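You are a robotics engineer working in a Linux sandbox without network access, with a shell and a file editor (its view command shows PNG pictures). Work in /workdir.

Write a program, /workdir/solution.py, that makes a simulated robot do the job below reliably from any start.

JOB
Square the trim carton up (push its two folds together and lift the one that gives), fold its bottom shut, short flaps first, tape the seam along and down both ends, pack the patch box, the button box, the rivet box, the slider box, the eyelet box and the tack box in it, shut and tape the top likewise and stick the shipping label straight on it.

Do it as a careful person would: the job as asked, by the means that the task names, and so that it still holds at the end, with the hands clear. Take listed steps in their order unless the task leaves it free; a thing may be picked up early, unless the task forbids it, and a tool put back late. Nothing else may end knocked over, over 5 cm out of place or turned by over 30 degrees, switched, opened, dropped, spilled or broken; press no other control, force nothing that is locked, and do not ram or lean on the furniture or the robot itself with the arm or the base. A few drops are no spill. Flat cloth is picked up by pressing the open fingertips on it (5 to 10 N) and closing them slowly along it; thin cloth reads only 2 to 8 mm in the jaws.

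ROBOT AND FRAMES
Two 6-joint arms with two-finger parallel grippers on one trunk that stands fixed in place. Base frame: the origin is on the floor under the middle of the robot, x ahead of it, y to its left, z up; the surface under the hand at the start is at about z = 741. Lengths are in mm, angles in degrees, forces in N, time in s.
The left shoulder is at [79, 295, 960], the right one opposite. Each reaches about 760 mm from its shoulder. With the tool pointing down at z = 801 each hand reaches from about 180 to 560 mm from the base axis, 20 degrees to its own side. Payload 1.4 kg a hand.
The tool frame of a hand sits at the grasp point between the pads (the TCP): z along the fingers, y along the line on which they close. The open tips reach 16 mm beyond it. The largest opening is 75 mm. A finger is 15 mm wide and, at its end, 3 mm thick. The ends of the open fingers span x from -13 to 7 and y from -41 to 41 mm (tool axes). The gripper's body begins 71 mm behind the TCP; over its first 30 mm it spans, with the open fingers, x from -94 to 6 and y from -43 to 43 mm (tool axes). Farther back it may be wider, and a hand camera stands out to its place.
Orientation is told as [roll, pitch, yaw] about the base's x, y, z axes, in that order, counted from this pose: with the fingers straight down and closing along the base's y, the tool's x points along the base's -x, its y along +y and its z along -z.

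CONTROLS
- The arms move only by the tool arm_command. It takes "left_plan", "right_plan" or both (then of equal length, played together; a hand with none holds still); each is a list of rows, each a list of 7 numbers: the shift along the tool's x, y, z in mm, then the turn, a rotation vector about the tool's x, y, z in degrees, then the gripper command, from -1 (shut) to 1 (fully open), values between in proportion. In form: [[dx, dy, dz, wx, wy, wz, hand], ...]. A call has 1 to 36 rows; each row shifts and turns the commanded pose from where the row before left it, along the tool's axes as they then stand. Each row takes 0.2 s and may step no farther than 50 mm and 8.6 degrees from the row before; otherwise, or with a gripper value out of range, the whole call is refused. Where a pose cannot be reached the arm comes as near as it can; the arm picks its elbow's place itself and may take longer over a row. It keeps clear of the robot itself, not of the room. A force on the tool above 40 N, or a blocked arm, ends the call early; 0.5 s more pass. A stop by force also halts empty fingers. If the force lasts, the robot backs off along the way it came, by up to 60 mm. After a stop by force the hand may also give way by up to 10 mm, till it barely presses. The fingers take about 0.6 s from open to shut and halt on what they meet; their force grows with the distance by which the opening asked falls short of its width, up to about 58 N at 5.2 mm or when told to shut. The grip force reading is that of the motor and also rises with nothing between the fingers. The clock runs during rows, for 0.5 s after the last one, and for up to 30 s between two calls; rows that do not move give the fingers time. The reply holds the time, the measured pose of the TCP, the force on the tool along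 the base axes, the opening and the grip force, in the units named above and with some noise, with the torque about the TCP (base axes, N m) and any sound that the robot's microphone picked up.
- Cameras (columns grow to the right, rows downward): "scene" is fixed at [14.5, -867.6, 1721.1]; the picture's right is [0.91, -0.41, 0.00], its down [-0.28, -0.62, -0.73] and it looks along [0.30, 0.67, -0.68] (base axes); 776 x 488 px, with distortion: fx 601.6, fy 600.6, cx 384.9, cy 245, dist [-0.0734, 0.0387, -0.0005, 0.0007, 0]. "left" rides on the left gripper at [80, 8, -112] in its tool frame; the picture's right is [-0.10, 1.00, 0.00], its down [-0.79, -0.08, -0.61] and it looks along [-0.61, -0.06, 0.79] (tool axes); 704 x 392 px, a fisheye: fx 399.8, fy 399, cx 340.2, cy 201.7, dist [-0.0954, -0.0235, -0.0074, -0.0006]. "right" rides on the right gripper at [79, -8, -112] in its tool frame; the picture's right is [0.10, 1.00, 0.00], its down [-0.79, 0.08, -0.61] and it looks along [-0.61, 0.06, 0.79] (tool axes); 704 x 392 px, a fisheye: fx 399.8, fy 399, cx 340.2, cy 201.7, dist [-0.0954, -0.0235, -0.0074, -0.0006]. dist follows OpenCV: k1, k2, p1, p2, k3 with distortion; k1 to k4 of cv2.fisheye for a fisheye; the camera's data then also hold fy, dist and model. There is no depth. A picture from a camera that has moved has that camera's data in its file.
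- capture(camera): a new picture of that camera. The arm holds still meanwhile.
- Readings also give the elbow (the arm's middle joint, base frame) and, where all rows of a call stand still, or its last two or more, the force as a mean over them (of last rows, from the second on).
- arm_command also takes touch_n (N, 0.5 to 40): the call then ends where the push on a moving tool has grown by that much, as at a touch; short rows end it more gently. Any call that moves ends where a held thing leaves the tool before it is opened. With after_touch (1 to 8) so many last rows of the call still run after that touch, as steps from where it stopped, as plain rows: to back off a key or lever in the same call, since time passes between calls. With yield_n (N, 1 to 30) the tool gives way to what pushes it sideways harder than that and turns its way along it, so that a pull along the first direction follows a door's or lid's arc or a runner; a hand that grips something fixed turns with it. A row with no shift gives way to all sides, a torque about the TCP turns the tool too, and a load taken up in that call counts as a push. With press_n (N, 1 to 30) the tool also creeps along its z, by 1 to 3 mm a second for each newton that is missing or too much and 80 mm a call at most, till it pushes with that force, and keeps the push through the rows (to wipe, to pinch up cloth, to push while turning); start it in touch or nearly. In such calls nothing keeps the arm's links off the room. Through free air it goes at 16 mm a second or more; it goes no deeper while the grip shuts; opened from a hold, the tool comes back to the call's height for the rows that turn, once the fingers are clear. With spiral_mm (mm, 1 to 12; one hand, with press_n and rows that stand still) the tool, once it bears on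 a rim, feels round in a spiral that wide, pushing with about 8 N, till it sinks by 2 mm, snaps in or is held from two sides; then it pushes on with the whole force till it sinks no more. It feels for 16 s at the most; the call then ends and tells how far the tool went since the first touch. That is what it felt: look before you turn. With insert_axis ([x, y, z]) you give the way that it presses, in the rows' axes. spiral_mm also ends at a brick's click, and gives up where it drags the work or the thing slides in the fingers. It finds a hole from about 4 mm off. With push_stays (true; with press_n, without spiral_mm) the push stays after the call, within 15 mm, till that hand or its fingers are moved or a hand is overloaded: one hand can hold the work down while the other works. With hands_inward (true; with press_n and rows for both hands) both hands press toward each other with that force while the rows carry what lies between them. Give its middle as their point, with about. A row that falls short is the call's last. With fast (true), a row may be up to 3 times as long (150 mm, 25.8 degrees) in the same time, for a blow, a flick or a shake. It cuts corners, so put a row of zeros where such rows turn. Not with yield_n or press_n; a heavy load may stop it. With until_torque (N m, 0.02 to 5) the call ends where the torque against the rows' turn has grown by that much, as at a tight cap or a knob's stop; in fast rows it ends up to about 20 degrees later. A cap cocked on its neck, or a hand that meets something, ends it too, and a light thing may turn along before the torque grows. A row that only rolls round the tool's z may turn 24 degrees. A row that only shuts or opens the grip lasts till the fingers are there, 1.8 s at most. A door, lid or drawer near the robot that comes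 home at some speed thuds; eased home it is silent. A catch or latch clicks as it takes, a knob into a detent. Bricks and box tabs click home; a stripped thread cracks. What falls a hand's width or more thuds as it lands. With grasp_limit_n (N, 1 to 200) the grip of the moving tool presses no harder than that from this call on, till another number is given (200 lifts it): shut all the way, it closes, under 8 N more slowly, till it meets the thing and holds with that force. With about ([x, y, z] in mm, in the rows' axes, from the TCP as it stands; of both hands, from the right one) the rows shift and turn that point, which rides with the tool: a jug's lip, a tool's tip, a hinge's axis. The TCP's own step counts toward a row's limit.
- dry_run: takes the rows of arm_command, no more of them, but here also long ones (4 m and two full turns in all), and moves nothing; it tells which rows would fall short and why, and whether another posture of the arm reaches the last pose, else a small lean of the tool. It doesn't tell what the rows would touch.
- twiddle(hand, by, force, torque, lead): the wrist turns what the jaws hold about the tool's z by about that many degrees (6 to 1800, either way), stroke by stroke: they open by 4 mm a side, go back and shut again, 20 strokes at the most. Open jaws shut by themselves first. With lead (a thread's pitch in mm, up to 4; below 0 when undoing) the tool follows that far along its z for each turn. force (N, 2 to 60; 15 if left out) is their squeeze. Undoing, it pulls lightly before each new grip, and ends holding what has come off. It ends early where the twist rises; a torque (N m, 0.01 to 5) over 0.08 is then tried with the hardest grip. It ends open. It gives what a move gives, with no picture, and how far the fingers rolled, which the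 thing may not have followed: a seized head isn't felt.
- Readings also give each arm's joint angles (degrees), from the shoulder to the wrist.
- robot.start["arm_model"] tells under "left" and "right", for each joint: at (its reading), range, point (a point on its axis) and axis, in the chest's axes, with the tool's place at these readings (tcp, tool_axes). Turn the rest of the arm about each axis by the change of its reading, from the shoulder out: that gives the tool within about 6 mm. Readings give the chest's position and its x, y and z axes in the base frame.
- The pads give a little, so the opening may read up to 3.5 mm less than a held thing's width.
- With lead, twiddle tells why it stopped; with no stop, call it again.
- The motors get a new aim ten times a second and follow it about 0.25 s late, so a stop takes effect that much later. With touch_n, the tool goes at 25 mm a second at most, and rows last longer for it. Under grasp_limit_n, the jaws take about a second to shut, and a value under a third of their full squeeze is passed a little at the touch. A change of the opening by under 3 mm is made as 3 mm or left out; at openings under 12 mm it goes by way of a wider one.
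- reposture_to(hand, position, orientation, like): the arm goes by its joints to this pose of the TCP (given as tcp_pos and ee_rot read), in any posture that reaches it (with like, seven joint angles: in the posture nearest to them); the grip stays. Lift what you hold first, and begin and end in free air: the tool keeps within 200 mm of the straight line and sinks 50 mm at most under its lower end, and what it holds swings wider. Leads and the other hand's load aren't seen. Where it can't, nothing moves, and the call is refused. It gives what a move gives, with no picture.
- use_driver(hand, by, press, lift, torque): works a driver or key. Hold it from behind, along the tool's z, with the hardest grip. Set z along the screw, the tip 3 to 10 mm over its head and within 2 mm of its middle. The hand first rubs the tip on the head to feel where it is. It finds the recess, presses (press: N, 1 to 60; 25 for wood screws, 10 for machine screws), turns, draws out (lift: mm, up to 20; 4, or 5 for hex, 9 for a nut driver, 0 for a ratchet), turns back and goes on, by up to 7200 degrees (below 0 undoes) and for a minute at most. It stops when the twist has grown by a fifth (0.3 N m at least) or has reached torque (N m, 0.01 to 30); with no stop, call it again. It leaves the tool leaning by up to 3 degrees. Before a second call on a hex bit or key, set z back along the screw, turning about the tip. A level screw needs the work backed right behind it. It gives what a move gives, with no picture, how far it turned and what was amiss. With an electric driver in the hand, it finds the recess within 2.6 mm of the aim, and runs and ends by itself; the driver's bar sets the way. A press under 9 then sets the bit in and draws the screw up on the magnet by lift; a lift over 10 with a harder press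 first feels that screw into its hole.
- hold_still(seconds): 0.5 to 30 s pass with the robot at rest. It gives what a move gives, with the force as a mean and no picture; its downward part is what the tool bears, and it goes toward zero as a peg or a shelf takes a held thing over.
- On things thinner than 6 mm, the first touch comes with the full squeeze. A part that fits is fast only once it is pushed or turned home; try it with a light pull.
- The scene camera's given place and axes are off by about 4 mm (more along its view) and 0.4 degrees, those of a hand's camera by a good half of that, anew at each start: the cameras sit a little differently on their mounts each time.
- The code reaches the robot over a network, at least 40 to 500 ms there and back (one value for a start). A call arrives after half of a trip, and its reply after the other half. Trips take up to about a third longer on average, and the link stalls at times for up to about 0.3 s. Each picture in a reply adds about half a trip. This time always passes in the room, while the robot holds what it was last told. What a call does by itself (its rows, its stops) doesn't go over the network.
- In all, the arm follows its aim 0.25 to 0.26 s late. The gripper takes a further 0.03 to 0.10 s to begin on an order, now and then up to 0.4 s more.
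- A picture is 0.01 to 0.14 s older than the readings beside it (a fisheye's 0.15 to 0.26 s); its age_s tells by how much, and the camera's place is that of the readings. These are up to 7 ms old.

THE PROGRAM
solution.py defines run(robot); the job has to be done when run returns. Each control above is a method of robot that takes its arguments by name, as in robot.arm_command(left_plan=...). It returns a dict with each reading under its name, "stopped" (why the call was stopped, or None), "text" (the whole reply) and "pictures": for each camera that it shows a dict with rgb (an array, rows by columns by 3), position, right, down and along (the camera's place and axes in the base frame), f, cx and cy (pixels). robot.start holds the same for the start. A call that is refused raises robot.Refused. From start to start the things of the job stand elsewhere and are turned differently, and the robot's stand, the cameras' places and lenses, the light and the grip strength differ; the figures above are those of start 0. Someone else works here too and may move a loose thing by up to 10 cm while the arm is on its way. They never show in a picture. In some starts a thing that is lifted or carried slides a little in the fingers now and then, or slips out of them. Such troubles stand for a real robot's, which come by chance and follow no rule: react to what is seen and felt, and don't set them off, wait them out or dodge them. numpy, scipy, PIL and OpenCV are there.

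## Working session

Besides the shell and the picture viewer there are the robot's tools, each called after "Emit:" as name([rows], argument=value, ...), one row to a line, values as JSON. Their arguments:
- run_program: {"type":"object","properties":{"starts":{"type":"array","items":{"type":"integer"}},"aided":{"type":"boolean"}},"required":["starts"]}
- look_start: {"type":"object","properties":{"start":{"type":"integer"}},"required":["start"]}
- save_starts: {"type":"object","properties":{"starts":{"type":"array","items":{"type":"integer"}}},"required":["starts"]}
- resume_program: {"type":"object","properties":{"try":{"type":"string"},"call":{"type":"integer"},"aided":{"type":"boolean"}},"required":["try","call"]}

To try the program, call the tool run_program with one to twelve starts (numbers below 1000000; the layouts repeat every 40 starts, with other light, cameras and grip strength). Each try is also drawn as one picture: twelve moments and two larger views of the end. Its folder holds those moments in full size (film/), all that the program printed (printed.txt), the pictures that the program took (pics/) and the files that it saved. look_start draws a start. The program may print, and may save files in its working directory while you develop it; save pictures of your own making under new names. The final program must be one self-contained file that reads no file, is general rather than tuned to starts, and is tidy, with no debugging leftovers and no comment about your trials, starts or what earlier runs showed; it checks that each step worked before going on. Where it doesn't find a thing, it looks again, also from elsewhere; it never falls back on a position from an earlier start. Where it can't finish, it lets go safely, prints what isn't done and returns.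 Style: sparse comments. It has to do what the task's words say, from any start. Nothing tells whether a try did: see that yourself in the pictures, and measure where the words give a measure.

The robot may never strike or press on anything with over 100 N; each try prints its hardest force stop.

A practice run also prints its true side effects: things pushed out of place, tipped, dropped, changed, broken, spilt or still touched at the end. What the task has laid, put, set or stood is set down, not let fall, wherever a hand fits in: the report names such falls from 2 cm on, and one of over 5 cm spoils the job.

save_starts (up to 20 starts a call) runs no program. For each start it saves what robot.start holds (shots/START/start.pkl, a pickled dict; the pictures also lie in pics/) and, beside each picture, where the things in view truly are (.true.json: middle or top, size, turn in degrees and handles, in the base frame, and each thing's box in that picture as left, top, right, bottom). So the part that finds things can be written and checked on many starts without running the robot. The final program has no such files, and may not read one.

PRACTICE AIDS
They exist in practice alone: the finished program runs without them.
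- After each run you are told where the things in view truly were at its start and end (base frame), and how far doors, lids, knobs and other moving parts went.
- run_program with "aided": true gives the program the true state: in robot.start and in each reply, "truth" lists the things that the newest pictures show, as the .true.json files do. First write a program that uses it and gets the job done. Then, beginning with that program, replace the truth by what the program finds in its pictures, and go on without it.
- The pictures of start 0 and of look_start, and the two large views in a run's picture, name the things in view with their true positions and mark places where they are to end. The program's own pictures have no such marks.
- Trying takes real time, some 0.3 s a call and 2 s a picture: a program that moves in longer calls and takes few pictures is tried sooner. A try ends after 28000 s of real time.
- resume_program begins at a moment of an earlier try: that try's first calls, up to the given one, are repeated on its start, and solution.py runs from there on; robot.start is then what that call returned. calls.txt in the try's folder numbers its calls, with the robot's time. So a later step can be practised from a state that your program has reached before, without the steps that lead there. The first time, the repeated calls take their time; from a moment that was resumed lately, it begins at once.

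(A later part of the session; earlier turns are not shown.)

```bash
cd /workdir; cat src/g_tape.py src/h_boxes.py src/i_label.py
```

```text
    # ------------------------------------------------------------ the tape gun

    def look_for_gun(self):
        self.gun = self.look_for("right", "tape gun", find_gun)
        self.arms.room["gun"] = gun_blocks(*self.gun)

    def gun_room(self, flip, *guns):
        with self.arms.supposing(opening(60), "gun", "table"):
            return min(self.arms.ease("right", approach(gun_grip(gun, flip), 90, 40)) for gun in guns)

    def take_gun(self, flip):
        arms, guess = self.arms, self.gun
        arms.travel(right=back(gun_grip(guess, flip), 90), grip=opening(60), still=2)
        gun = fit_gun([arms.picture("right")], guess)
        if gun is None or norm(gun[0] - guess[0]) > 25:
            raise Lost("the tape gun has been moved")
        self.gun, pose = gun, gun_grip(gun, flip)
        del arms.room["gun"]
        arms.reach("right", back(pose, 35), 2, 20)
        arms.reach("right", pose, 2)
        if not 18 < arms.jaws("right", SHUT, grasp_limit_n=200) < 25:
            raise Lost("the tape gun is not in the fingers")
        self.gun_home, self.gun_held = self.gun_home or gun, in_hand(pose, *gun)
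        arms.holds["right"], arms.load["right"] = arms.width("right"), gun_spheres(self.gun_held)
        arms.weight["right"] = 4.4, self.gun_held[0] + self.gun_held[1] @ V(45, 15, 0)
        arms.go(right=raised(pose, 40), step=15)
        note("gun w %.1f" % arms.width("right"), self, cams=("right",))

    def put_gun(self, gun):
        arms = self.arms
        pose = holding(self.gun_held, *gun)
        arms.travel(right=raised(pose, 40), speed=0.7)
        arms.go(right=raised(pose, 3), step=12)
        arms.release("right")
        arms.go(right=pose, rows=4)
        arms.jaws("right", opening(60))
        arms.go(right=[back(pose, 90)] * 3)
        self.gun = fit_gun([arms.picture("right")], gun)
        if self.gun is None:
            raise Lost("the tape gun does not lie where it was put")
        arms.room["gun"] = gun_blocks(*self.gun)

    def regrip_spot(self):
        spots = itertools.product(range(270, 391, 20), range(-680, -419, 20), range(15, 76, 10))
        for x, y, yaw in sorted(spots, key=lambda spot: abs(spot[0] - 330) + abs(spot[1] + 530 - self.aside) / 2 + abs(spot[2] - 45)):
            gun = V(x, y, GUN_HEIGHT) + rz(yaw) @ EX * 35, rz(yaw)
            corners, feeder = footprint(gun_blocks(*gun)), self.arms.room["feeder"]
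            if (self.table.holds(corners) and corners[:, 1].max() < self.aside - 280
                    and min(distance(corners, feeder), distance(footprint(feeder), gun_blocks(*gun))) > 22
                    and min(self.gun_room(flip, gun) for flip in (1, -1)) > 8):
                return gun
        raise Failed("there is no room to regrip the tape gun")

    def move_gun(self, goal):
        for _ in range(5):
            try:
                if self.gun_home and norm(self.gun[0] - goal[0]) < 20 and self.gun[1][:, 0] @ goal[1][:, 0] > cos(10):
                    return
                self.take_gun(max((1, -1), key=lambda flip: min(self.gun_room(flip, self.gun, goal), 8)))
                self.put_gun(goal)
            except Lost as e:
                note("lost: %s" % e)
                self.look_for_gun()
        raise Failed("the tape gun cannot be moved")

    def ready_gun(self):
        """Lays the gun down turned, so that it can be taken in the grip for taping."""
        self.move_gun(self.regrip_spot())

    def return_gun(self):
        self.move_gun(self.gun_home)

    def hold_flaps(self, plan):
        arms = self.arms
        arms.travel(left=plan.astride(50, 72, 85), grip=opening(72))
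        self.carton.flaps[[0, 2]] = 90
        del arms.room["carton"]
        arms.go(left=[plan.astride(50, gap, up, 0, force) for up, gap, force in ((50, 72, 2), (35, 62, 12), (18, 52, 15), (0, 48, 17))], step=10)
        self.expect(self.carton)

    def run_tape(self, plan):
        """Up the far end, along the seam and down the near end, where tilting the gun back cuts the tape."""
        arms = self.arms
        arms.travel(right=plan.gun(-140, 35, -3), speed=0.7, still=2)
        note("over the seam", self, roller=plan.roller, cams=SIDES)
        arms.go(right=[plan.gun(-175, 25, -3), plan.gun(-175, -50, -3)], step=15)
        plan.roll((-155, -56, -3), (-138, -56, -3, 2), (-136, -56, -3, 5), level=True)
        plan.roll((-136, -42, -3, 5, 1), (-136, -27, -3, 5, 1), (-136, -12, -2, 5, 1), (-136, -6, -1, 1.5, 1), (-135, 10, 1, 1, 0), (-122, 13, 3, 1, -2),
                  (-110, 12, 4, 1, -7), (-80, 12, 6, 1, -8), (-48, 12, 7, 1, -10))
        arms.go(left=[plan.astride(60, 48, 12), plan.astride(50, 0, 20, 52), plan.beside(0, 12), plan.beside(16)], step=12)
        plan.roll((-10, 12, 9, 1, -8), (30, 12, 15, 1, -7), (65, 12, 24, 1, -7), (92, 12, 33, 1, -6), (108, 12, 40, 0, -5), (124, 10, 47, 0, -2))
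        plan.roll((136, -4, 51), (136, -22, 52), (134, -22, 52, -2), (134, -24, 52, -5, -1), level=True)
        plan.roll((134, -36, 51, -6, -2), (134, -49, 50, -6, -2), (134, -62, 47, -6, -2))
        for lean in range(42, 17, -4):
            if plan.cut:
                break
            plan.roll((134, -62, lean, -4, -1))
        plan.roll((134, -62, lean), (155, -62, lean), (170, -40, lean))
        arms.go(left=plan.beside(0, 60))
        arms.travel(left=ASIDE)
        arms.go(right=[plan.gun(*row) for row in ((170, 0, 25), (160, 70, 25), (160, 120, 15))], step=15)

    def tape(self):
        arms, plan = self.arms, None
        for _ in range(4):
            try:
                if self.gun_room(-1, self.gun) < 4:
                    self.ready_gun()
                rest = self.gun
                self.take_gun(-1)
                plan = Taping(arms, self.carton, self.gun_held)
                self.hold_flaps(plan)
                self.run_tape(plan)
                self.put_gun(rest)
            except Lost as e:
                note("lost: %s" % e)
                self.look_for_gun()
            if self.watch().flaps[[0, 2]].min() > 80 and plan and plan.cut:
                return
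        raise Failed("the tape does not hold the flaps")

    # ------------------------------------------------------------ the boxes

    def packing_grip(self, box):
        return self.arms.easiest("left", [(how, approach(box_grip(box, *how))) for how in ((1, 1, 0, 0, -10), (1, -1, 0, 0, -10))])

    def look_for_box(self, name):
        self.mind_boxes(name)
        self.boxes[name] = self.look_for("left", name, lambda views: find_box(views, name))
        self.mind_boxes()

    def pick(self, s, name, how):
        """Picks a box up; returns its pose in the hand."""
        arms, guess = self.arms, self.boxes[name]
        self.mind_boxes()
        self.park(OTHER[s])
        arms.travel(grip=OPEN, still=2, **{s: back(box_grip(guess, *how), 85)})
        box = self.boxes[name] = fit_box([arms.picture(s)], name, guess)
        if norm(box[0] - guess[0]) > 12 or norm(rotvec(box[1] @ guess[1].T)) > 10:
            raise Lost("the %s has been moved" % name)
        self.mind_boxes(name)
        pose = box_grip(box, *how)
        arms.reach(s, back(pose, 30), 3, 20)
        fit_box([arms.picture(s)], name, box)
        arms.reach(s, pose)
        arms.jaws(s, SHUT, grasp_limit_n=14)
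        width = arms.jaws(s, SHUT)
        if not -5 < width - 2 * box[2][how[0]] < 3 + abs(how[3]) / 3:
            raise Lost("the %s is not in the fingers" % name)
        centre, R = in_hand(arms.pose(s), box[0], box[1])
        held, arms.holds[s] = (centre * V(1, 0, 1), R), width - abs(how[3]) / 3
        arms.load[s] = np.array([[*held[0] + R @ ((box[2] - 14) * V(i, j, -1)), 16] for i in (1, -1) for j in (1, -1)])
        arms.go(step=20, **{s: raised(arms.cmd[s], 50)})
        note("picked %s %s w %.1f %.1f" % (name, how, width, arms.width(s)))
        return held

    def plan_shift(self, name, keep_free):
        """The hand, grip and goal that move a box to a free spot, best to one from which it can be packed; or None."""
        arms, box = self.arms, self.boxes[name]
        self.mind_boxes(name)
        others = np.array([b[0][:2] for b in arms.room["boxes"]] + [(0, 0)])
        grips = [(axis, flip, lean, twist) for twist in (0, 15, -15, 30, -30) for lean in (0, 15, 25, 35, 42, 50)
                 for axis in (1, 0) for flip in (1, -1) if axis or not twist or BOXES[name][0] < 60]
        grips.sort(key=lambda how: 2 * (how[0] == 0 and BOXES[name][0] > 60) + (how[2] > 45))
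        grid = [V(x, y) for x in range(270, 641, 20) for y in range(100, 561, 20)]
        grid = [p for p in grid if self.table.holds(p + V((1, 1), (1, -1), (-1, 1), (-1, -1)) * 38) and norm(p - box[0][:2]) > 30
                and distance([V(*p, TABLE + 15)], arms.room["carton"] + arms.room["leaflet"]) > 50]

        def merit(spot):
            return min(np.linalg.norm(others - spot, axis=1).min(), 100) - abs(norm(spot - V(60, 300)) - 370) / 6 - abs(spot[1] - 380) / 20

        for s in SIDES:
            spots = sorted((p for p in grid if (not keep_free(p) if s == "left" else norm(p - V(60, -300)) < 660)), key=merit)[:-40:-2]
            for how in grips:
                if arms.ease(s, approach(box_grip(box, *how)), 5) < 6:
                    continue
                for spot in spots:
                    goals = [box_at(name, *spot, yaw) for yaw in range(0, 360, 15)]
                    rooms = [arms.ease(s, approach(box_grip(goal, *how), 70), 7) for goal in goals]
                    ranked = [(min(room, max(self.packing_grip(goal)[0], 7.5)), k) for k, (room, goal) in enumerate(zip(rooms, goals)) if room > 8]
                    if ranked:
                        note("shift %s %s %s from %s to %s room %.0f" % (name, s, how, box[0][:2], spot, max(ranked)[0]))
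                        return s, how, goals[max(ranked)[1]]
        return None

    def shift_one(self, names, keep_free):
        """Moves the first of these boxes that can be moved; tells whether there was one."""
        for name in names:
            with self.arms.supposing(OPEN):
                plan = self.plan_shift(name, keep_free)
            if plan:
                try:
                    self.set_down(plan[0], name, self.pick(plan[0], name, plan[1]), plan[2])
                except Lost as e:
                    note("lost: %s" % e)
                    self.look_for_box(name)
                return True
        return False

    def neighbours(self, names):
        return [other for other, box in self.boxes.items() if other not in names
                and min(norm(box[0] - self.boxes[name][0]) for name in names) < 150]

    def set_down(self, s, name, held, goal):
        arms = self.arms
        pose = holding(held, *goal[:2])
        arms.travel(**{s: raised(pose, 50)})
        arms.reach(s, raised(pose, -2), step=20)
        arms.release(s)
        arms.jaws(s, OPEN)
        arms.go(**{s: [back(arms.cmd[s], 70)] * 3})
        self.boxes[name] = fit_box([arms.picture(s)], name, goal)
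        self.mind_boxes()

    def clear_work_area(self, must=True):
        for _ in range(14):
            names = sorted((name for name, box in self.boxes.items() if in_work_area(box[0])), key=lambda name: self.boxes[name][0][0])
            if not names or not self.shift_one(names + self.neighbours(names) * must, in_work_area):
                break
        self.mind_boxes()

    def make_room(self):
        self.clear_work_area(must=False)
        self.centre_flat_carton()
        self.clear_work_area()

    def pack(self, name):
        arms, carton = self.arms, self.carton
        for _ in range(4):
            self.mind_boxes(name)
            with arms.supposing(OPEN):
                room, how = self.packing_grip(self.boxes[name])
            if room > 6 or not self.shift_one([name] + self.neighbours([name]), lambda spot: spot[1] < 250):
                break
        if room <= 6:
            raise Failed("the %s cannot be reached" % name)
        held = self.pick("left", name, how)
        side, height, roll = SLOTS[name]
        half, out = BOXES[name] / 2, np.sign(side)
        floor = V(*carton.centre[:2], TABLE + 4)

        def over_slot(up):
            tilt, R = turn(carton.seam, roll * out), carton.R
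            R = R @ rz(180) if holding(held, floor, R)[1][:, 0] @ carton.seam < 0 else R
            return holding(held, floor + EZ * (height + up) + carton.across * side + tilt @ (carton.across * out * half[1] + EZ * half[2]), tilt @ R)

        way = [(floor + EZ * z - carton.seam * (10 + 100 * tip) + carton.across * 6,
                axes(-EZ - (carton.seam + carton.across * 0.6) * tip, carton.seam)) for z, tip in ((240, 0.25), (160, 0), (85 + height * 0.9, 0))]
        arms.travel(left=way[0])
        arms.go(left=way[1:], step=25)
        arms.reach("left", over_slot(40), 3, tolerance=2)
        arms.reach("left", over_slot(-1))
        arms.release("left")
        arms.jaws("left", opening(2 * half[1] + 7))
        arms.reach("left", back(over_slot(0), 28))
        arms.go(left=way[:0:-1], step=25)
        note("packed", self, cams=("left",))
        arms.go(left=way[0])
        del self.boxes[name]

    def pack_all(self):
        self.slide(V(392, 35), -15)
        for name in BOXES:
            for _ in range(4):
                try:
                    self.pack(name)
                    break
                except Lost as e:
                    note("lost: %s" % e)
                    self.look_for_box(name)
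        self.watch()

    # ------------------------------------------------------------ the label

    def take_label(self):
        """Peels the label off the feeder; returns how far the fingers are turned from its short side."""
        arms = self.arms

        def way(side):
            return [label_grip(self.label, side, 25, off, up) for off, up in ((45, 10), (25, 0), (0, 0), (6, 14), (30, 50))]

        arms.room["feeder"] = [feeder_block(self.label, 0)]
        arms.jaws("right", opening(28))
        side = arms.easiest("right", [(side, way(side)) for side in (0, 10, 20, -10, 30)], 14)[1]
        arms.travel(right=way(side)[0], still=2)
        self.label = fit_label([arms.picture("right")], self.label) or self.label
        arms.reach("right", way(side)[1], 3)
        arms.reach("right", way(side)[2], 2)
        for grip in (opening(16), opening(10), opening(4)):
            arms.jaws("right", grip)
        arms.jaws("right", SHUT, grasp_limit_n=200)
        arms.go(right=way(side)[3:], step=6)
        arms.room["feeder"] = [feeder_block(self.label)]
        note("label taken, side %d" % side, self, cams=("right",))
        return side

    def stick_label(self):
        """The right hand lays the label across a long flap; the left holds it down, then presses it on all over."""
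        self.swing_round((420, 0), -15)
        arms, carton = self.arms, self.carton
        spot = carton.top() + carton.across * 40, np.column_stack([-carton.seam, -carton.across, EZ])

        def finger(u, v, up, force=0):
            at = (label[0] + label[1] @ V(u, v, 0) - carton.top()) @ carton.R
            pose, tip = fingertips_astride(carton, at[0], 0, up, -at[1])
            return arms.bend("left", pose, -EZ * force, tip)

        side, label = self.take_label(), spot
        arms.travel(right=label_grip(spot, side, 35, -6, 50))
        arms.reach("right", label_grip(spot, side, 35, -6, 28), 3)
        arms.go(right=[label_grip(spot, side, 35, -5, 14), arms.bend("right", label_grip(spot, side, 35, -2, 3), -EZ * 3, TIP)], step=4)
        arms.travel(left=back(finger(-9, 0, 0), 75), grip=SHUT, still=2)
        label = fit_label([arms.picture("left")], spot) or spot
        arms.reach("left", finger(-9, 0, 14), 2)
        arms.go(left=[finger(-9, 0, 0, 7)] * 3, step=4)
        note("label held", self, cams=("right",))
        arms.go(right=(*label_grip(spot, side, 35, -2, 6), opening(6)), rows=4)
        arms.go(right=[label_grip(spot, side, 35, off, up) for off, up in ((12, 7), (30, 10))], step=4)
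        arms.go(right=label_grip(spot, side, 35, 60, 60), left=finger(-9, 0, 14), step=12)
        for v in (0, 15, 30, -15, -30):
            arms.go(left=[finger(u, v, *how) for u in (-13, 0, 13) for how in ((12,), (0, 6), (0, 6), (12,))], step=9)
        arms.go(left=[back(finger(0, 0, 12), 70)] * 3)
        fit_label([arms.picture("left")], spot)
        self.watch()
```

```bash
cd /workdir; cat devlib.py mk.py t1.py tmp/lib.py
```

```text
# ======== dev only
import json, pickle, base64, traceback, time as _time
np.set_printoptions(suppress=True, linewidth=200, precision=1)
_LOG = open("log.txt", "w")
_print = print
def print(*a):
    _print(*a, file=_LOG, flush=True)
def I(v):
    return ",".join("%d" % round(x) for x in np.ravel(v))
KNOWN = ("taken","stopped","text","pictures","truth","time_s","chest position","chest axes")
REC = None
def freeze(job):
    a = job.arms
    d = {k: (type(v).__name__, dict(vars(v))) if type(v).__name__ in ("Carton", "Table") else ("", v) for k, v in vars(job).items() if k != "arms"}
    return base64.b64encode(pickle.dumps((d, a.error, a.weight, a.load, a.room, a.slack, a.holds))).decode()
def thaw(job, text):
    a = job.arms; fixed = {k: a.room[k] for k in ("fixed", "table")}
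    d, a.error, a.weight, a.load, a.room, a.slack, *more = pickle.loads(base64.b64decode(text)); a.holds.update(*more); a.room.update(fixed)
    for k, (cls, v) in d.items():
        if cls: o = object.__new__(globals()[cls]); o.__dict__.update(v); v = o
        setattr(job, k, v)
class Rec:
    def __init__(self, r):
        global REC; REC = self
        self._r, self.n, self.job = r, RESUME["n"] if RESUME else 0, None
        self.start, self.Refused = r.start, r.Refused
        self.mock = hasattr(type(r), "mock"); self.heard = []
        self.f = open("state.txt", "w"); self.cur = {t["name"]: t for t in r.start.get("truth", [])}; self.truth = dict(self.cur)
        if RESUME: self.start.update({k: v for k, v in RESUME["last"].items() if k not in r.start})
        self.start.setdefault("arm_model", MODEL); self.start.setdefault("chest position", [0, 0, 960])
    def write(self, out={}, stopped=(), step=None):
        a = self.job.arms
        cmd = {s: [a.sent[s][0].tolist(), a.sent[s][1].tolist()] for s in SIDES}
        for s in stopped: cmd[s] = [out[s + "_tcp_pos"], rpy(*out[s + "_ee_rot"]).tolist()]
        last = {k: v for k, v in {**a.last, **out}.items() if k.startswith(SIDES) or k == "time_s"}
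        if not self.mock: self.f.write(json.dumps({"n": self.n, "step": step, "cmd": cmd, "grip": a.grip, "last": last, "job": freeze(self.job)}) + "\n"); self.f.flush()
    def __getattr__(self, name):
        def call(**kw):
            out = getattr(self._r, name)(**kw); self.n += 1
            if name == "capture": self.cur = {t["name"]: t for t in out.get("truth", [])}; self.truth.update(self.cur)
            if out.get("stopped"): print("  STOP #%d" % self.n, out["stopped"][:150])
            for k in out:
                if "out of reach" in k: print("  SHORT #%d" % self.n, k[:5], str(out[k])[:200])
                if k not in KNOWN and not k.startswith("stop") and not k.startswith(SIDES) and not str(out[k]).replace("rip", "").strip(", ") == "": print("  KEY #%d" % self.n, k, str(out[k])[:200])
            self.write(out, [s for s in SIDES if out.get("stopped") and s + "_plan" in kw])
            return out
        return call
def mkjob(robot):
    r = Rec(robot); job = r.job = Job(r); a = job.arms
    if r.mock: robot.a, robot.rec = a, r
    if RESUME:
        a.sent = {s: (np.array(v[0]), np.array(v[1])) for s, v in RESUME["cmd"].items()}; a.grip = RESUME["grip"]
        if "job" in RESUME: thaw(job, RESUME["job"])
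        else: a.error, a.weight, a.load, _ = pickle.loads(base64.b64decode(RESUME["mem"]))["_arms"]
        a.correct(a.error)
    return job
def play(job, first, last=99):
    for k, (what, step) in enumerate(steps(job)):
        if first <= k <= last:
            t = _time.time()
            try: step()
            except Exception as e:
                if REC.mock: raise
                print("FAILED #%d" % REC.n, repr(e), ">".join("%s:%d" % (f.name, f.lineno) for f in traceback.extract_tb(e.__traceback__)[1:])); job.arms.picture("scene"); return False
            REC.write(step=k)
            print("== %d %s: call %d, t=%.0f (real %.0f)" % (k, what, REC.n, job.arms.last["time_s"], _time.time() - t))
    return True
_picture = Arms.picture
def picture(self, camera):
    cam = _picture(self, camera); cam.truth, cam.n = dict(REC.cur), REC.n; return cam
Arms.picture = picture
def keep(kind, views, *args):
    if REC.mock: return
    vs = [{**vars(v), "rgb": cv2.imencode(".png", v.rgb)[1]} for v in views]
    args = [("Carton", vars(x)) if isinstance(x, Carton) else x for x in args]
    pickle.dump((kind, [{k: x for k, x in v.items() if k in ("rgb","p","R","f","c","k","fish","h","w","side","joints","mount","robot","truth","n")} for v in vs], args), open("see_%03d_%s.pkl" % (REC.n, kind), "wb"))
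def seen(views):
    return {n: t for v in views for n, t in v.truth.items()}
def note(text, job=None, *frame, roller=None, cams=(), clamp=None):
    if job and not REC.mock:
        a = job.arms; C = job.carton
        if frame:
            pivot, right = frame
            for s in SIDES: pt = TIP if s == "left" or a.grip[s] < 0 else Squaring.PUSHER; P = a.point(s, pt) - pivot; F = a.force(s, pt); text += " | %s u%d h%d F %d,%d" % (s[0], P @ right, P[2], F @ right, F[2])
        if clamp:
            for s in SIDES: text += " | %s %s F %s" % (s[0], I(a.point(s, TIP)), I(a.force(s, TIP)))
        if roller is not None:
            text += " at %s F %s w %.1f" % (I((a.point("right", roller) - C.top()) @ C.R), I(a.force("right", roller) @ C.R), a.width("right")); G = a.pose("right")[1] @ job.gun_held[1]; text += " lean %.0f" % np.degrees(np.arctan2(-G[:, 0] @ C.seam, -G[2, 0]))
        for c in cams: keep("note", [a.picture(c)], text, C, job.gun_held)
        if SPY and not cams: a.picture("scene")
        if cams or SPY:
            K = true_carton(REC.cur, C); text += "  >" + (show(K) if K else "?")
            if text.startswith("packed"): text += "".join("\n     %s %s %s" % (n, I((V(*t["centre"]) - K.centre) @ K.R), t["tilt"]) for n, t in REC.cur.items() if n in BOXES and n not in job.boxes and K)
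    print("#%d" % REC.n, text)
SPY = False
def true_carton(T, like):
    """The true carton, labelled as near as possible to the carton 'like'."""
    names = ("front", "left", "back", "right")
    g = [v["now"] if "back" not in k else 180 - v["now"] for k, v in T.items() if k.endswith("wall") and k.startswith("trim")]
    g = g[0] if g else 90
    d = V(-cos(g), sin(g), 0) * 86.5
    L = {"front": -d, "back": d, "left": V(-121.5, 0, 0), "right": V(121.5, 0, 0)}
    d = V(cos(g), sin(g), 0) * 86.5; L["front"], L["back"] = -d, d
    A, B, W = [], [], []
    for n, t in T.items():
        k = n.split()
        if n == "trim carton": A.append(L["front"]); B.append(t["centre"])
        elif n.startswith("trim carton") and k[-1] == "wall": A.append(L[k[2]]); B.append(t["centre"])
        elif n.startswith("trim carton") and k[-1] == "flap":
            A.append(L[k[2]] + EZ * (50.5 if k[2] in ("front", "back") else 47) * (1 if k[3] == "top" else -1)); B.append(t["pivot"])
    if len(A) < 3: return None
    A, B = np.array(A, float), np.array(B, float)
    best = None
    for sx in (1, -1):
        A2 = A * V(sx, 1, 1)
        r, e = Rot.align_vectors(B - B.mean(0), A2 - A2.mean(0))
        if best is None or e < best[0] - 1 or (sx == HAND and e < best[0] + 1): best = (e, r.as_matrix(), A2, sx)
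    e, R, A2, sx = best
    c = B.mean(0) - R @ A2.mean(0)
    S = max((np.diag(s) for s in ((1, 1, 1), (-1, -1, 1), (1, -1, -1), (-1, 1, -1))), key=lambda S: np.trace(like.R.T @ R @ S))
    g = g if sx == 1 else 180 - g
    out = Carton(c, R @ S, g if S[2, 2] > 0 else 180 - g, like.flaps)
    for i, o in enumerate((-EY, EX, EY, -EX)):
        o = S @ o
        nm = "front" if o[1] < -.5 else "back" if o[1] > .5 else "right" if o[0] * sx > 0 else "left"
        for k, top in ((i, S[2, 2] > 0), (i + 4, S[2, 2] < 0)):
            t = T.get("trim carton %s %s flap" % (nm, "top" if top else "bottom"))
            if t: out.flaps[k] = t["now"]
    out.err = e
    return out
HAND = 1
def show(C):
    return "C %s yaw %.0f up %s sh %.0f fl %s|%s" % (I(C.centre), C.yaw, I(C.R[2] * 100), C.shear, I(C.flaps[:4]), I(C.flaps[4:]))

def level(C):
    up = np.argmax(np.abs(C.R[2])); axis = np.cross(C.R[:, up] * np.sign(C.R[2, up]), EZ)
    R = from_rotvec(np.degrees(axis)) @ C.R
    return Carton(C.centre, R, C.shear, C.flaps)
LAYOUT = dict(edge=[560,677,569,472,425,655,533,518,504,598,562,554,457,612,497,432,482,500,587,475], foot=[685,660,730,680,660,770,690,690,630,640,700,585,675,745,615,665,640,680,655,655],
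  label=[(613,-339),(567,-272),(538,-352),(643,-463),(528,-514),(582,-309),(523,-462),(516,-414),(450,-415),(571,-299),(529,-416),(449,-405),(498,-456),(558,-303),(450,-465),(540,-513),(483,-465),(671,-459),(516,-362),(580,-399)])
class TrueTable:
    def __init__(self, views):
        T = seen(views); keep("survey", views)
        k = int(np.argmin(np.linalg.norm(V(*LAYOUT["label"]) - T["shipping label"]["centre"][:2], axis=1)))
        self.edge = LAYOUT["edge"][k] - 12
        self.leaflet = [block((LAYOUT["foot"][k] + 100 + 28 * i, self.edge - 590, TABLE + 40 + 80 * i), (100, 220, 40)) for i in range(3)]
    def holds(self, P): return bool(P[:, 1].max() < self.edge and P[:, 0].min() > 235 and P[:, 1].min() > self.edge - 1330)
def true_fit_carton(views, guess):
    keep("carton", views, guess)
    C = guess if REC.mock else true_carton(seen(views), guess)
    if C is None: print("   carton not seen"); return guess
    if not REC.mock: print("   #%d" % REC.n, show(C), " off", I(C.centre - guess.centre), "%.0f" % (C.yaw - guess.yaw))
    return level(C)
def true_find_flat_carton(views):
    T = seen(views); t = T.get("trim carton") or {"centre": [415, -97, 743], "yaw": -113}; R = lying(t["yaw"] + 90)
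    C = Carton((0, 0, 0), R, 2).rested(V(*t["centre"]) - R[:, 0] * SHORT, R)
    return C if REC.mock else level(true_carton(T, C))
def true_find_label(views):
    t = seen(views)["shipping label"]; return V(*t["centre"]), rz(wrap(t["yaw"] + 90, 180) + 180)
def true_fit_label(views, guess):
    keep("label", views, guess); t = seen(views).get("shipping label")
    if REC.mock: return guess
    print("   label", t and [t[k] for k in ("centre", "yaw", "tilt")], t and I((t["centre"] - guess[0]) @ guess[1]))
    if not t or norm(t["centre"] - guess[0]) > 45: return None
    yaw = heading(guess[1][:, 0]); return V(*t["centre"][:2], guess[0][2]), rz(yaw + wrap(t["yaw"] + 90 - yaw, 180))
def true_find_gun(views, guess=None):
    T = seen(views); t = T.get("red tape gun")
    if t is None and guess: print("   gun not seen"); return guess
    if t is None and len(views) == 1: keep("search", views, "gun"); return None
    if t is None: t = {"yaw": -5, "handles": [[T["shipping label"]["centre"][0] * 0.6 + 70, max(-670, T["shipping label"]["centre"][1] - 200), 769]]}
    G = rz(t["yaw"]); out = V(*t["handles"][0]) + G @ V(65, 0, 0), G
    if not REC.mock: print("   gun", I(out[0]), t["yaw"], t.get("tilt"), guess and I(out[0] - guess[0]))
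    return out
def true_fit_gun(views, guess):
    keep("gun", views, guess); return guess if REC.mock else true_find_gun(views, guess)
def true_find_box(views, name):
    t = seen(views).get(name)
    if len(views) == 1 and hasattr(views[0], "rgb"): keep("search", views, name); print("   search", name, t and (t["centre"], t["tilt"]))
    return t and box_at(name, *t["centre"][:2], t["yaw"])
def true_fit_box(views, name, guess):
    keep("box", views, name, guess); t = seen(views).get(name)
    if REC.mock or not t: return guess
    yaw = heading(guess[1][:, 0]); out = box_at(name, *t["centre"][:2], yaw + wrap(t["yaw"] - yaw, 180))
    print("   %s off %s %.0f tilt %s" % (name, I(out[0] - guess[0]), wrap(t["yaw"] - yaw, 180), t["tilt"])); return out
if STUBS:
    Table = TrueTable; Table.__name__ = "Table"
    for _n in "fit_carton find_flat_carton find_label find_gun fit_gun find_box fit_box fit_label".split(): globals()[_n] = globals()["true_" + _n]
MODEL = {'left': {'at': [14.68, 11.43, 0.0, 97.04, 71.39, 90.0, 14.83], 'range': [[-148.0, 173.0], [-88.0, 118.0], [0.0, 0.0], [2.0, 175.0], [-88.0, 88.0], [2.0, 178.0], [-118.0, 118.0]], 'point': [[60.0, 300.0, -40.9], [79.3, 294.9, 0.0], [79.3, 294.9, 0.0], [130.0, 281.6, 258.8], [373.1, 217.9, 238.0], [411.5, 207.9, 164.1], [373.4, 217.9, 128.7]], 'axis': [[0.0, 0.0, -1.0], [0.2535, 0.9673, 0.0], [0.0, 0.0, 0.0], [0.2535, 0.9673, 0.0], [0.2535, 0.9673, 0.0], [0.9673, -0.2535, 0.0024], [-0.0023, 0.0007, 1.0]], 'slides': [False, False, False, False, False, False, False], 'tcp': [329.7, 217.7, -2.4], 'tool_axes': [[-1.0, -0.0025, -0.0023], [-0.0025, 1.0, -0.0007], [0.0023, -0.0007, -1.0]]}, 'right': {'at': [44.82, 18.21, 0.0, 88.3, 73.09, 90.15, 44.75], 'range': [[-148.0, 173.0], [-88.0, 118.0], [0.0, 0.0], [2.0, 175.0], [-88.0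, 88.0], [2.0, 178.0], [-118.0, 118.0]], 'point': [[60.0, -300.0, -40.9], [74.2, -285.9, 0.0], [74.2, -285.9, 0.0], [132.7, -227.7, 250.8], [311.4, -50.2, 238.7], [339.8, -22.0, 165.0], [312.0, -49.7, 129.4]], 'axis': [[0.0, 0.0, 1.0], [-0.7049, 0.7093, 0.0], [0.0, 0.0, 0.0], [-0.7049, 0.7093, 0.0], [-0.7049, 0.7093, 0.0], [-0.7093, -0.7049, -0.0071], [0.0069, 0.0031, -1.0]], 'slides': [False, False, False, False, False, False, False], 'tcp': [268.9, -49.3, -1.9], 'tool_axes': [[-1.0, -0.0012, -0.0069], [-0.0012, 1.0, 0.0031], [0.0069, 0.0031, -1.0]]}}
CAL = {7: {'left': [-0.17, -0.04, -0.04, 3.93, -2.53, 6.23, 18.86, 10.68, -0.77, -0.96, -2.91, -1.42, -0.02, -0.05, 0.01], 'right': [0.37, -0.13, 0.49, -2.89, 1.5, 2.14, -4.93, 2.52, 8.0, 0.22, -0.99, -1.1, -0.01, 0.21, 0.02]}, 0: {'left': [0.39, -0.18, 0.08, 1.65, 0.78, -1.22, 10.36, -0.88, 0.05, 1.8, 1.4, 0.62, 0.08, -0.03, -0.0], 'right': [-0.25, -0.31, 0.45, 2.87, -0.54, -3.35, 16.4, 1.17, 1.84, 3.49, -2.03, -3.09, 0.21, -0.13, 0.01]}, 3: {'left': [0.01, -0.2, 0.03, 1.8, -0.18, 1.53, 10.63, 1.57, 1.6, -0.51, -1.45, 3.03, 0.01, 0.17, 0.01], 'right': [0.01, 0.33, 0.35, 0.39, -0.08, 1.91, 8.74, -2.2, 8.93, 1.74, 0.23, -3.52, 0.07, 0.12, -0.01]}, 12: {'left': [-0.34, -0.18, -0.38, -5.17, -1.56, -2.31, -21.37, 1.66, 3.42, -0.27, 0.84, -2.52, 0.08, 0.22, -0.02], 'right': [0.46, -0.71, 1.07, 4.68, 1.31, 0.37, 25.62, 2.5, 4.3, -1.1, 0.17, 1.53, 0.07, -0.43, -0.0]}}
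def inspect(job, top=True):
    a, C = job.arms, job.carton
    for s, way in (("left", 1), ("right", -1)):
        at = C.top() + C.seam * way * 123 - EZ * 40; best = None
        for d, h, side, spin in itertools.product((140, 100, 60), (110, 170), (0, 60, -60, 120), (0, 40, -40, 80, -80, 120, -120)):
            q = a.gaze(s, at + C.seam * way * d + EZ * h + C.across * side, at, spin)
            if q is not None and a.kin[s].margin(q) > 5 and a.clearance({OTHER[s]: a.aim(OTHER[s]), s: q}, [s]) > 15: best = q; break
        if best is not None:
            a.travel(still=2, grip=OPEN, **{s: best}); keep("inspect", [a.picture(s)], C, way); a.travel(**{s: WATCH})
"""mk.py test.py [try call]: builds solution.py and runs it on the mock."""
import sys, json, os, glob, traceback, time
R = None
if len(sys.argv) > 2:
    d = glob.glob("/workdir/runs/%s*" % sys.argv[2])[0]
    key = ("step", int(sys.argv[3][1:])) if sys.argv[3][0] == "s" else ("n", int(sys.argv[3]))
    R = [x for x in map(json.loads, open(d + "/state.txt")) if x.get(key[0]) == key[1]][-1]
    R.pop("truth", None); print("resume", d.split("/")[-1], R["n"]); os.environ.setdefault("S", str(int(d.split("start")[-1]) % 20))
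src = "".join(open(f).read() for f in sorted(glob.glob("/workdir/src/*.py"))) + "\nRESUME = %r\nSTUBS = %r\n" % (R, not os.environ.get("SEE")) + open("devlib.py").read() + open(sys.argv[1]).read()
if not os.environ.get("DRY"): open("solution.py", "w").write(src)
if os.environ.get("NOMOCK"): compile(src, "s", "exec"); sys.exit()
os.makedirs("tmp/mock%s" % os.environ.get("S", ""), exist_ok=True); os.chdir("tmp/mock%s" % os.environ.get("S", ""))
open("built.py", "w").write(src)
M = {}
exec(compile(src, os.getcwd() + "/built.py", "exec"), M)
M["fit_errors"] = lambda kin, views: {s: M["np"].zeros(15) for s in M["SIDES"]}
if os.environ.get("SEE"): exec("Table = TrueTable\nfor _n in 'fit_carton find_flat_carton find_label find_gun fit_gun find_box fit_box fit_label'.split(): globals()[_n] = globals()['true_' + _n]", M)
ZONE = []
_bend = M["Arms"].bend
def bend(self, s, pose, force, point):
    out = _bend(self, s, pose, force, point); q = self.solve(s, *out[:2])
    if q is None or self.kin[s].margin(q) < 1.1: M["print"]("! #%d %s bent to a limit" % (M["REC"].n + 1, s))
    return pose
M["Arms"].bend = bend
import numpy as np, pickle
class Mock:
    mock = True
    class Refused(Exception): pass
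    def __init__(s):
        d = pickle.load(open("/workdir/shots/%s/start.pkl" % os.environ.get("S", "7"), "rb"))
        s.start = d; s.t = 0; s.held = {}
        s.kin = {h: M["Kin"](d["arm_model"][h], np.array(d["chest position"])) for h in M["SIDES"]}
        if R: d.update(R["last"])
        s.P = {h: (np.array(d[h + "_tcp_pos"], float), M["rpy"](*d[h + "_ee_rot"])) for h in M["SIDES"]}
        if R and R["cmd"]: s.P = {h: tuple(map(np.array, v)) for h, v in R["cmd"].items()}
        s.q = {h: s.kin[h].ik(*s.P[h], np.array(d[h + "_joint angles"])[M["Kin"].J])[0] for h in M["SIDES"]}
        s.m = dict(s.q)
        s.w = {h: d[h + "_grip_width"] for h in M["SIDES"]}
        d.update(s.reply())
    def reply(s):
        d = {"stopped": None, "time_s": s.t, "text": "", "heard": "snap" if getattr(s, "snap", 0) else ""}
        for h in M["SIDES"]:
            p, Rm = s.kin[h].chain(s.m[h])[:2]
            d.update({h + "_tcp_pos": p.tolist(), h + "_ee_rot": M["to_rpy"](Rm).tolist(), h + "_force": [0,0,0], h + "_finger_force": 0, h + "_torque": [0,0,0], h + "_grip_width": s.w[h], h + "_joint angles": np.insert(s.q[h], 2, 0).tolist()})
        return d
    def arm_command(s, left_plan=None, right_plan=None, **kw):
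        plans = {h: r for h, r in (("left", left_plan), ("right", right_plan)) if r}
        low = {}; a = s.a
        def note(k, v, lim):
            if v < lim: low[k] = min(low.get(k, 99), round(v))
        for i in range(len(left_plan or right_plan)):
            for h, rows in plans.items():
                r = rows[i]
                assert np.linalg.norm(r[:3]) <= 50 and np.linalg.norm(r[3:6]) <= 8.6, r
                p, Rm = s.P[h]
                s.P[h] = p + Rm @ r[:3], Rm @ M["from_rotvec"](r[3:6]); s.w[h] = max(round(37.5 * (r[6] + 1)), s.held.get(h, 0))
                if r[6] > -1: s.held[h] = 0
                elif "grasp_limit_n" in kw:
                    near = [b for b in s.rec.job.boxes.values() if np.linalg.norm(b[0] - p) < 35]
                    s.held[h] = 2 * near[0][2][np.abs(Rm[:, 1] @ near[0][1]).argmax()] if near else 21.8 if h == "right" else 2.5; s.w[h] = s.held[h]
                s.q[h] = s.kin[h].ik(*s.P[h], s.q[h])[0]
                s.m[h] = np.clip(s.m[h], s.q[h] - M["SLACK"], s.q[h] + M["SLACK"])
                note(h[0] + ":joint", s.kin[h].margin(s.q[h]), 5)
            B = {h: a.spheres(h, a.true(h, s.m[h]) + a.droop(h, s.q[h])) for h in M["SIDES"]}
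            def lab(h, k):
                n = len(B[h][0]); nl = len(a.load[h]); nf = n - 15 - nl - 17
                return "finger" if k < nf else "body" if k < nf + 12 else "wrist" if k < nf + 14 else "cam" if k < nf + 17 else "load" if k < n - 15 else "arm"
            for h in plans:
                P, r = B[h]
                ZONE.extend((s.rec.n, *x[:2], t) for x, t in zip(P[:-2], r) if x[2] - t < 790)
                for g, boxes in a.room.items():
                    for j, (c, Rb, half) in enumerate(boxes):
                        d = np.linalg.norm(np.maximum(np.abs((P[:-2] - c) @ Rb) - half, 0), axis=1) - r[:-2]
                        for k in np.where(d < 8)[0]:
                            if (lab(h, k) not in ("finger", "load") or g != "carton" or d[k] < -9 and lab(h, k) == "load") and (lab(h, k), g) not in (("load", "table"), ("finger", "table")): note("%s:%s-%s%d" % (h[0], lab(h, k), g, j), d[k], 8)
                note(h[0] + ":self", (M["cdist"](P[:-13], P[-6:]) - r[:-13, None] - r[-6:]).min(), 15)
            d = M["cdist"](B["left"][0], B["right"][0]) - B["left"][1][:, None] - B["right"][1]
            i, j = np.unravel_index(d.argmin(), d.shape); note(lab("left", i) + "/" + lab("right", j), d.min(), 18 if lab("left", i) + lab("right", j) != "fingerfinger" else 0)
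            for h, dd in zip(M["SIDES"], (d, d.T)): dd[len(dd) - 15 - len(a.load[h]):len(dd) - 15] = 999
            i, j = np.unravel_index(d.argmin(), d.shape); note("guard:" + lab("left", i) + "/" + lab("right", j), d.min(), 56 if lab("left", i) + lab("right", j) != "fingerfinger" else 3)
        if low: M["print"]("!", "#%d" % (s.rec.n + 1), " ".join("%s=%d" % kv for kv in low.items()))
        s.t += 0.2 * len(left_plan or right_plan) + 0.8
        f = sys._getframe(1); s.snap = False
        while f: s.snap |= f.f_code.co_name == "run_tape" and f.f_locals.get("lean", 99) < 39; f = f.f_back
        return s.reply()
    def hold_still(s, seconds): return s.reply()
    def capture(s, camera): return {"pictures": s.start["pictures"], "truth": [t for c in ("scene", "left", "right") for t in json.load(open("/workdir/shots/%s/pics/000_%s.true.json" % (os.environ.get("S", "7"), c)))["things"]]}
t0 = time.time()
try:
    m = Mock(); M["run"](m); print("mock ok, %.0f s (cpu %.0f)" % (m.t, time.time() - t0))
except Exception:
    print("after call", m.rec.n, "".join(l for l in traceback.format_exc().splitlines(True)[-19:] if "^^" not in l and "~~" not in l).replace(os.getcwd(), ""))
np.save("zone.npy", np.array(ZONE))
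print("".join(l for l in open("log.txt") if l.startswith(("!", "==")) or os.environ.get("V")))
def run(robot):
    job = mkjob(robot)
    if play(job, 0): inspect(job)
import glob,pickle,json,os,sys
src = "".join(open(f).read() for f in sorted(glob.glob("/workdir/src/*.py")))
exec(src)
np.set_printoptions(suppress=True, linewidth=200, precision=1)
def note(*a,**k): pass
def scene_cam(run, img=None):
    d=glob.glob('/workdir/runs/%s'%run)[0]; j=json.load(open(d+'/pics/000_scene.json'))
    j=j.get('camera',j); j['rgb']=cv2.imread(img or d+'/pics/000_scene.png')[...,::-1].copy(); return Cam(j)
def edges_of(b):
    c,R,h=b; P=[c+R@(h*V(i,j,0)) for i,j in ((1,1),(1,-1),(-1,-1),(-1,1))]; return list(zip(P,P[1:]+P[:1]))
def draw(cam,img,segs,col=(0,255,255),sc=1):
    for a,b in segs:
        uv=(cam.project(np.linspace(a,b,12))+0.5)*sc-0.5; cv2.polylines(img,[np.round(uv*8).astype(np.int32)],False,col,1,cv2.LINE_AA,3)
    return img
def load(f):
    kind, vs, args = pickle.load(open(f,'rb')); out=[]
    for v in vs:
        c=object.__new__(Cam); c.__dict__.update(v); c.rgb=cv2.imdecode(v['rgb'],1); out.append(c)
    def un(x):
        if isinstance(x,tuple) and len(x)==2 and isinstance(x[0],str) and x[0]=='Carton':
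            c=object.__new__(Carton); c.__dict__.update(x[1]); return c
        return x
    return kind,out,[un(x) for x in args]
def save(f,ims,cols=None,gamma=1):
    if not isinstance(ims,list): ims=[ims]
    cols=cols or len(ims)
    ims=[np.dstack([i]*3) if i.ndim==2 else i for i in ims]
    h=max(i.shape[0] for i in ims); w=max(i.shape[1] for i in ims)
    ims=[np.pad(i,((0,h-i.shape[0]+2),(0,w-i.shape[1]+2),(0,0))) for i in ims]
    while len(ims)%cols: ims.append(ims[0]*0)
    m=np.vstack([np.hstack(ims[k:k+cols]) for k in range(0,len(ims),cols)])[:,:,::-1]
    cv2.imwrite(f,(255*(np.clip(m,0,255)/255.)**gamma).astype(np.uint8))
def I(v): return ",".join("%d" % round(x) for x in np.ravel(v))
def surveys():
    d={}
    for f in sorted(glob.glob('/workdir/runs/*/see_*survey.pkl')): d[int(f.split('/')[-2].split('start')[1])]=f
    return dict(sorted(d.items()))
def seen(views): return {n:t for v in views for n,t in v.truth.items()}
```

```bash
cd /workdir; ls runs | tail -30 | tr '\n' ' '; echo; for k in survey carton box gun label search note inspect; do echo $k $(ls runs/*/see_*_$k.pkl 2>/dev/null | wc -l); done; ls runs/081_start0/*.pkl | xargs -n1 basename | tr '\n' ' '; df -h /workdir | tail -1; cat tmp/p1.py; cat tmp/ed.py
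```

```text
068_start12 069_start12 070_start7 071_start7 072_start7 073_start7 074_start7 075_start7 076_start0 076_start14 076_start18 076_start3 076_start5 076_start9 077_start0 078_start3 079_start3 080_start18 081_start0 081_start1 081_start10 081_start13 081_start14 081_start2 081_start3 081_start4 081_start5 081_start6 081_start8 081_start9 
survey 43
carton 428
box 546
gun 148
label 21
search 17
note 193
inspect 17
see_030_survey.pkl see_033_box.pkl see_037_box.pkl see_046_box.pkl see_048_box.pkl see_052_box.pkl see_061_box.pkl see_063_box.pkl see_067_box.pkl see_076_box.pkl see_078_box.pkl see_082_box.pkl see_091_box.pkl see_104_carton.pkl see_124_carton.pkl see_139_carton.pkl see_147_carton.pkl see_155_carton.pkl see_157_gun.pkl see_163_note.pkl see_169_gun.pkl see_200_carton.pkl see_211_carton.pkl see_234_carton.pkl see_236_gun.pkl see_242_note.pkl see_247_note.pkl see_248_note.pkl see_290_gun.pkl see_293_carton.pkl see_301_carton.pkl see_309_carton.pkl see_317_carton.pkl see_328_carton.pkl see_331_box.pkl see_333_box.pkl see_347_note.pkl see_350_box.pkl see_354_box.pkl see_366_note.pkl see_369_box.pkl see_373_box.pkl see_387_note.pkl see_390_box.pkl see_392_box.pkl see_406_note.pkl see_409_box.pkl see_413_box.pkl see_427_note.pkl see_430_box.pkl see_433_box.pkl see_442_box.pkl see_444_box.pkl see_448_box.pkl see_462_note.pkl see_466_carton.pkl see_497_carton.pkl see_507_carton.pkl see_530_carton.pkl see_532_gun.pkl see_537_note.pkl see_542_note.pkl see_543_note.pkl see_583_gun.pkl see_586_carton.pkl see_588_gun.pkl see_595_note.pkl see_601_gun.pkl see_609_carton.pkl see_612_label.pkl see_622_note.pkl see_629_label.pkl see_633_note.pkl see_646_label.pkl see_649_carton.pkl see_651_inspect.pkl see_654_inspect.pkl /dev/vda        252G  5.3G   76G   7% /
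from lib import *
def ortho(views,z,step=2.5):
    X,Y=np.meshgrid(np.arange(950,100,-step),np.arange(800,-1000,-step),indexing='ij'); P=np.dstack([X,Y,X*0+z]); L=[]
    for v in views:
        im=v.sample(P).astype(np.float32); ok=v.sample(P,finger_mask(v))>0
        ok&=((P-v.p)@v.R[:,2])>0
        im[~ok]=np.nan; L.append(im)
    L=np.array(L); n=(~np.isnan(L[...,0])).sum(0)
    L=np.sort(L,0); return np.take_along_axis(L,np.maximum(n-1,0)[None,...,None]//2,0)[0],n
ims=[]
for s,f in list(surveys().items())[:12:2]:
    _,vs,_=load(f); o,n=ortho(vs,741); ims.append(np.nan_to_num(o))
    if len(ims)==5: ims.append(n*16.); break
save('m.png',ims,2,0.8)
_,vs,_=load(surveys()[3]); save('m2.png',[cv2.resize(v.rgb,None,fx=.45,fy=.45,interpolation=cv2.INTER_AREA) for v in vs],5,0.8)
T=seen(vs)
for n,t in T.items():
    if 'flap' not in n and 'wall' not in n: print(t)
def sub(f,a,b):
    f='/workdir/'+f; s=open(f).read(); assert s.count(a)==1,(f,a,s.count(a)); open(f,'w').write(s.replace(a,b))
def between(f,a,z,b):
    """replace from the start of a up to (not including) z"""
    f='/workdir/'+f; s=open(f).read(); assert s.count(a)==1,(f,a,s.count(a)); i=s.index(a); j=s.index(z,i+1) if z else len(s); open(f,'w').write(s[:i]+b+s[j:])
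```

```bash
cd /workdir/tmp; cat > v1.py <<'E'
from lib import *
import sys
run=sys.argv[1]; kind=sys.argv[2]; cols=int(sys.argv[3]); sc=float(sys.argv[4])
ims=[]
for f in sorted(glob.glob('/workdir/runs/%s/see_*_%s.pkl'%(run,kind))):
    k,vs,a=load(f)
    for v in vs:
        im=cv2.resize(v.rgb,None,fx=sc,fy=sc,interpolation=cv2.INTER_AREA)
        cv2.putText(im,f.split('see_')[1][:3]+getattr(v,'side','s')[0],(2,12),0,0.45,(255,0,255),1); ims.append(im)
if len(sys.argv)>5: ims=ims[slice(*map(int,sys.argv[5].split(':')))]
save('m.png',ims,cols); print(len(ims))
E
python3 v1.py 081_start0 carton 5 0.55
```

```text
40
```

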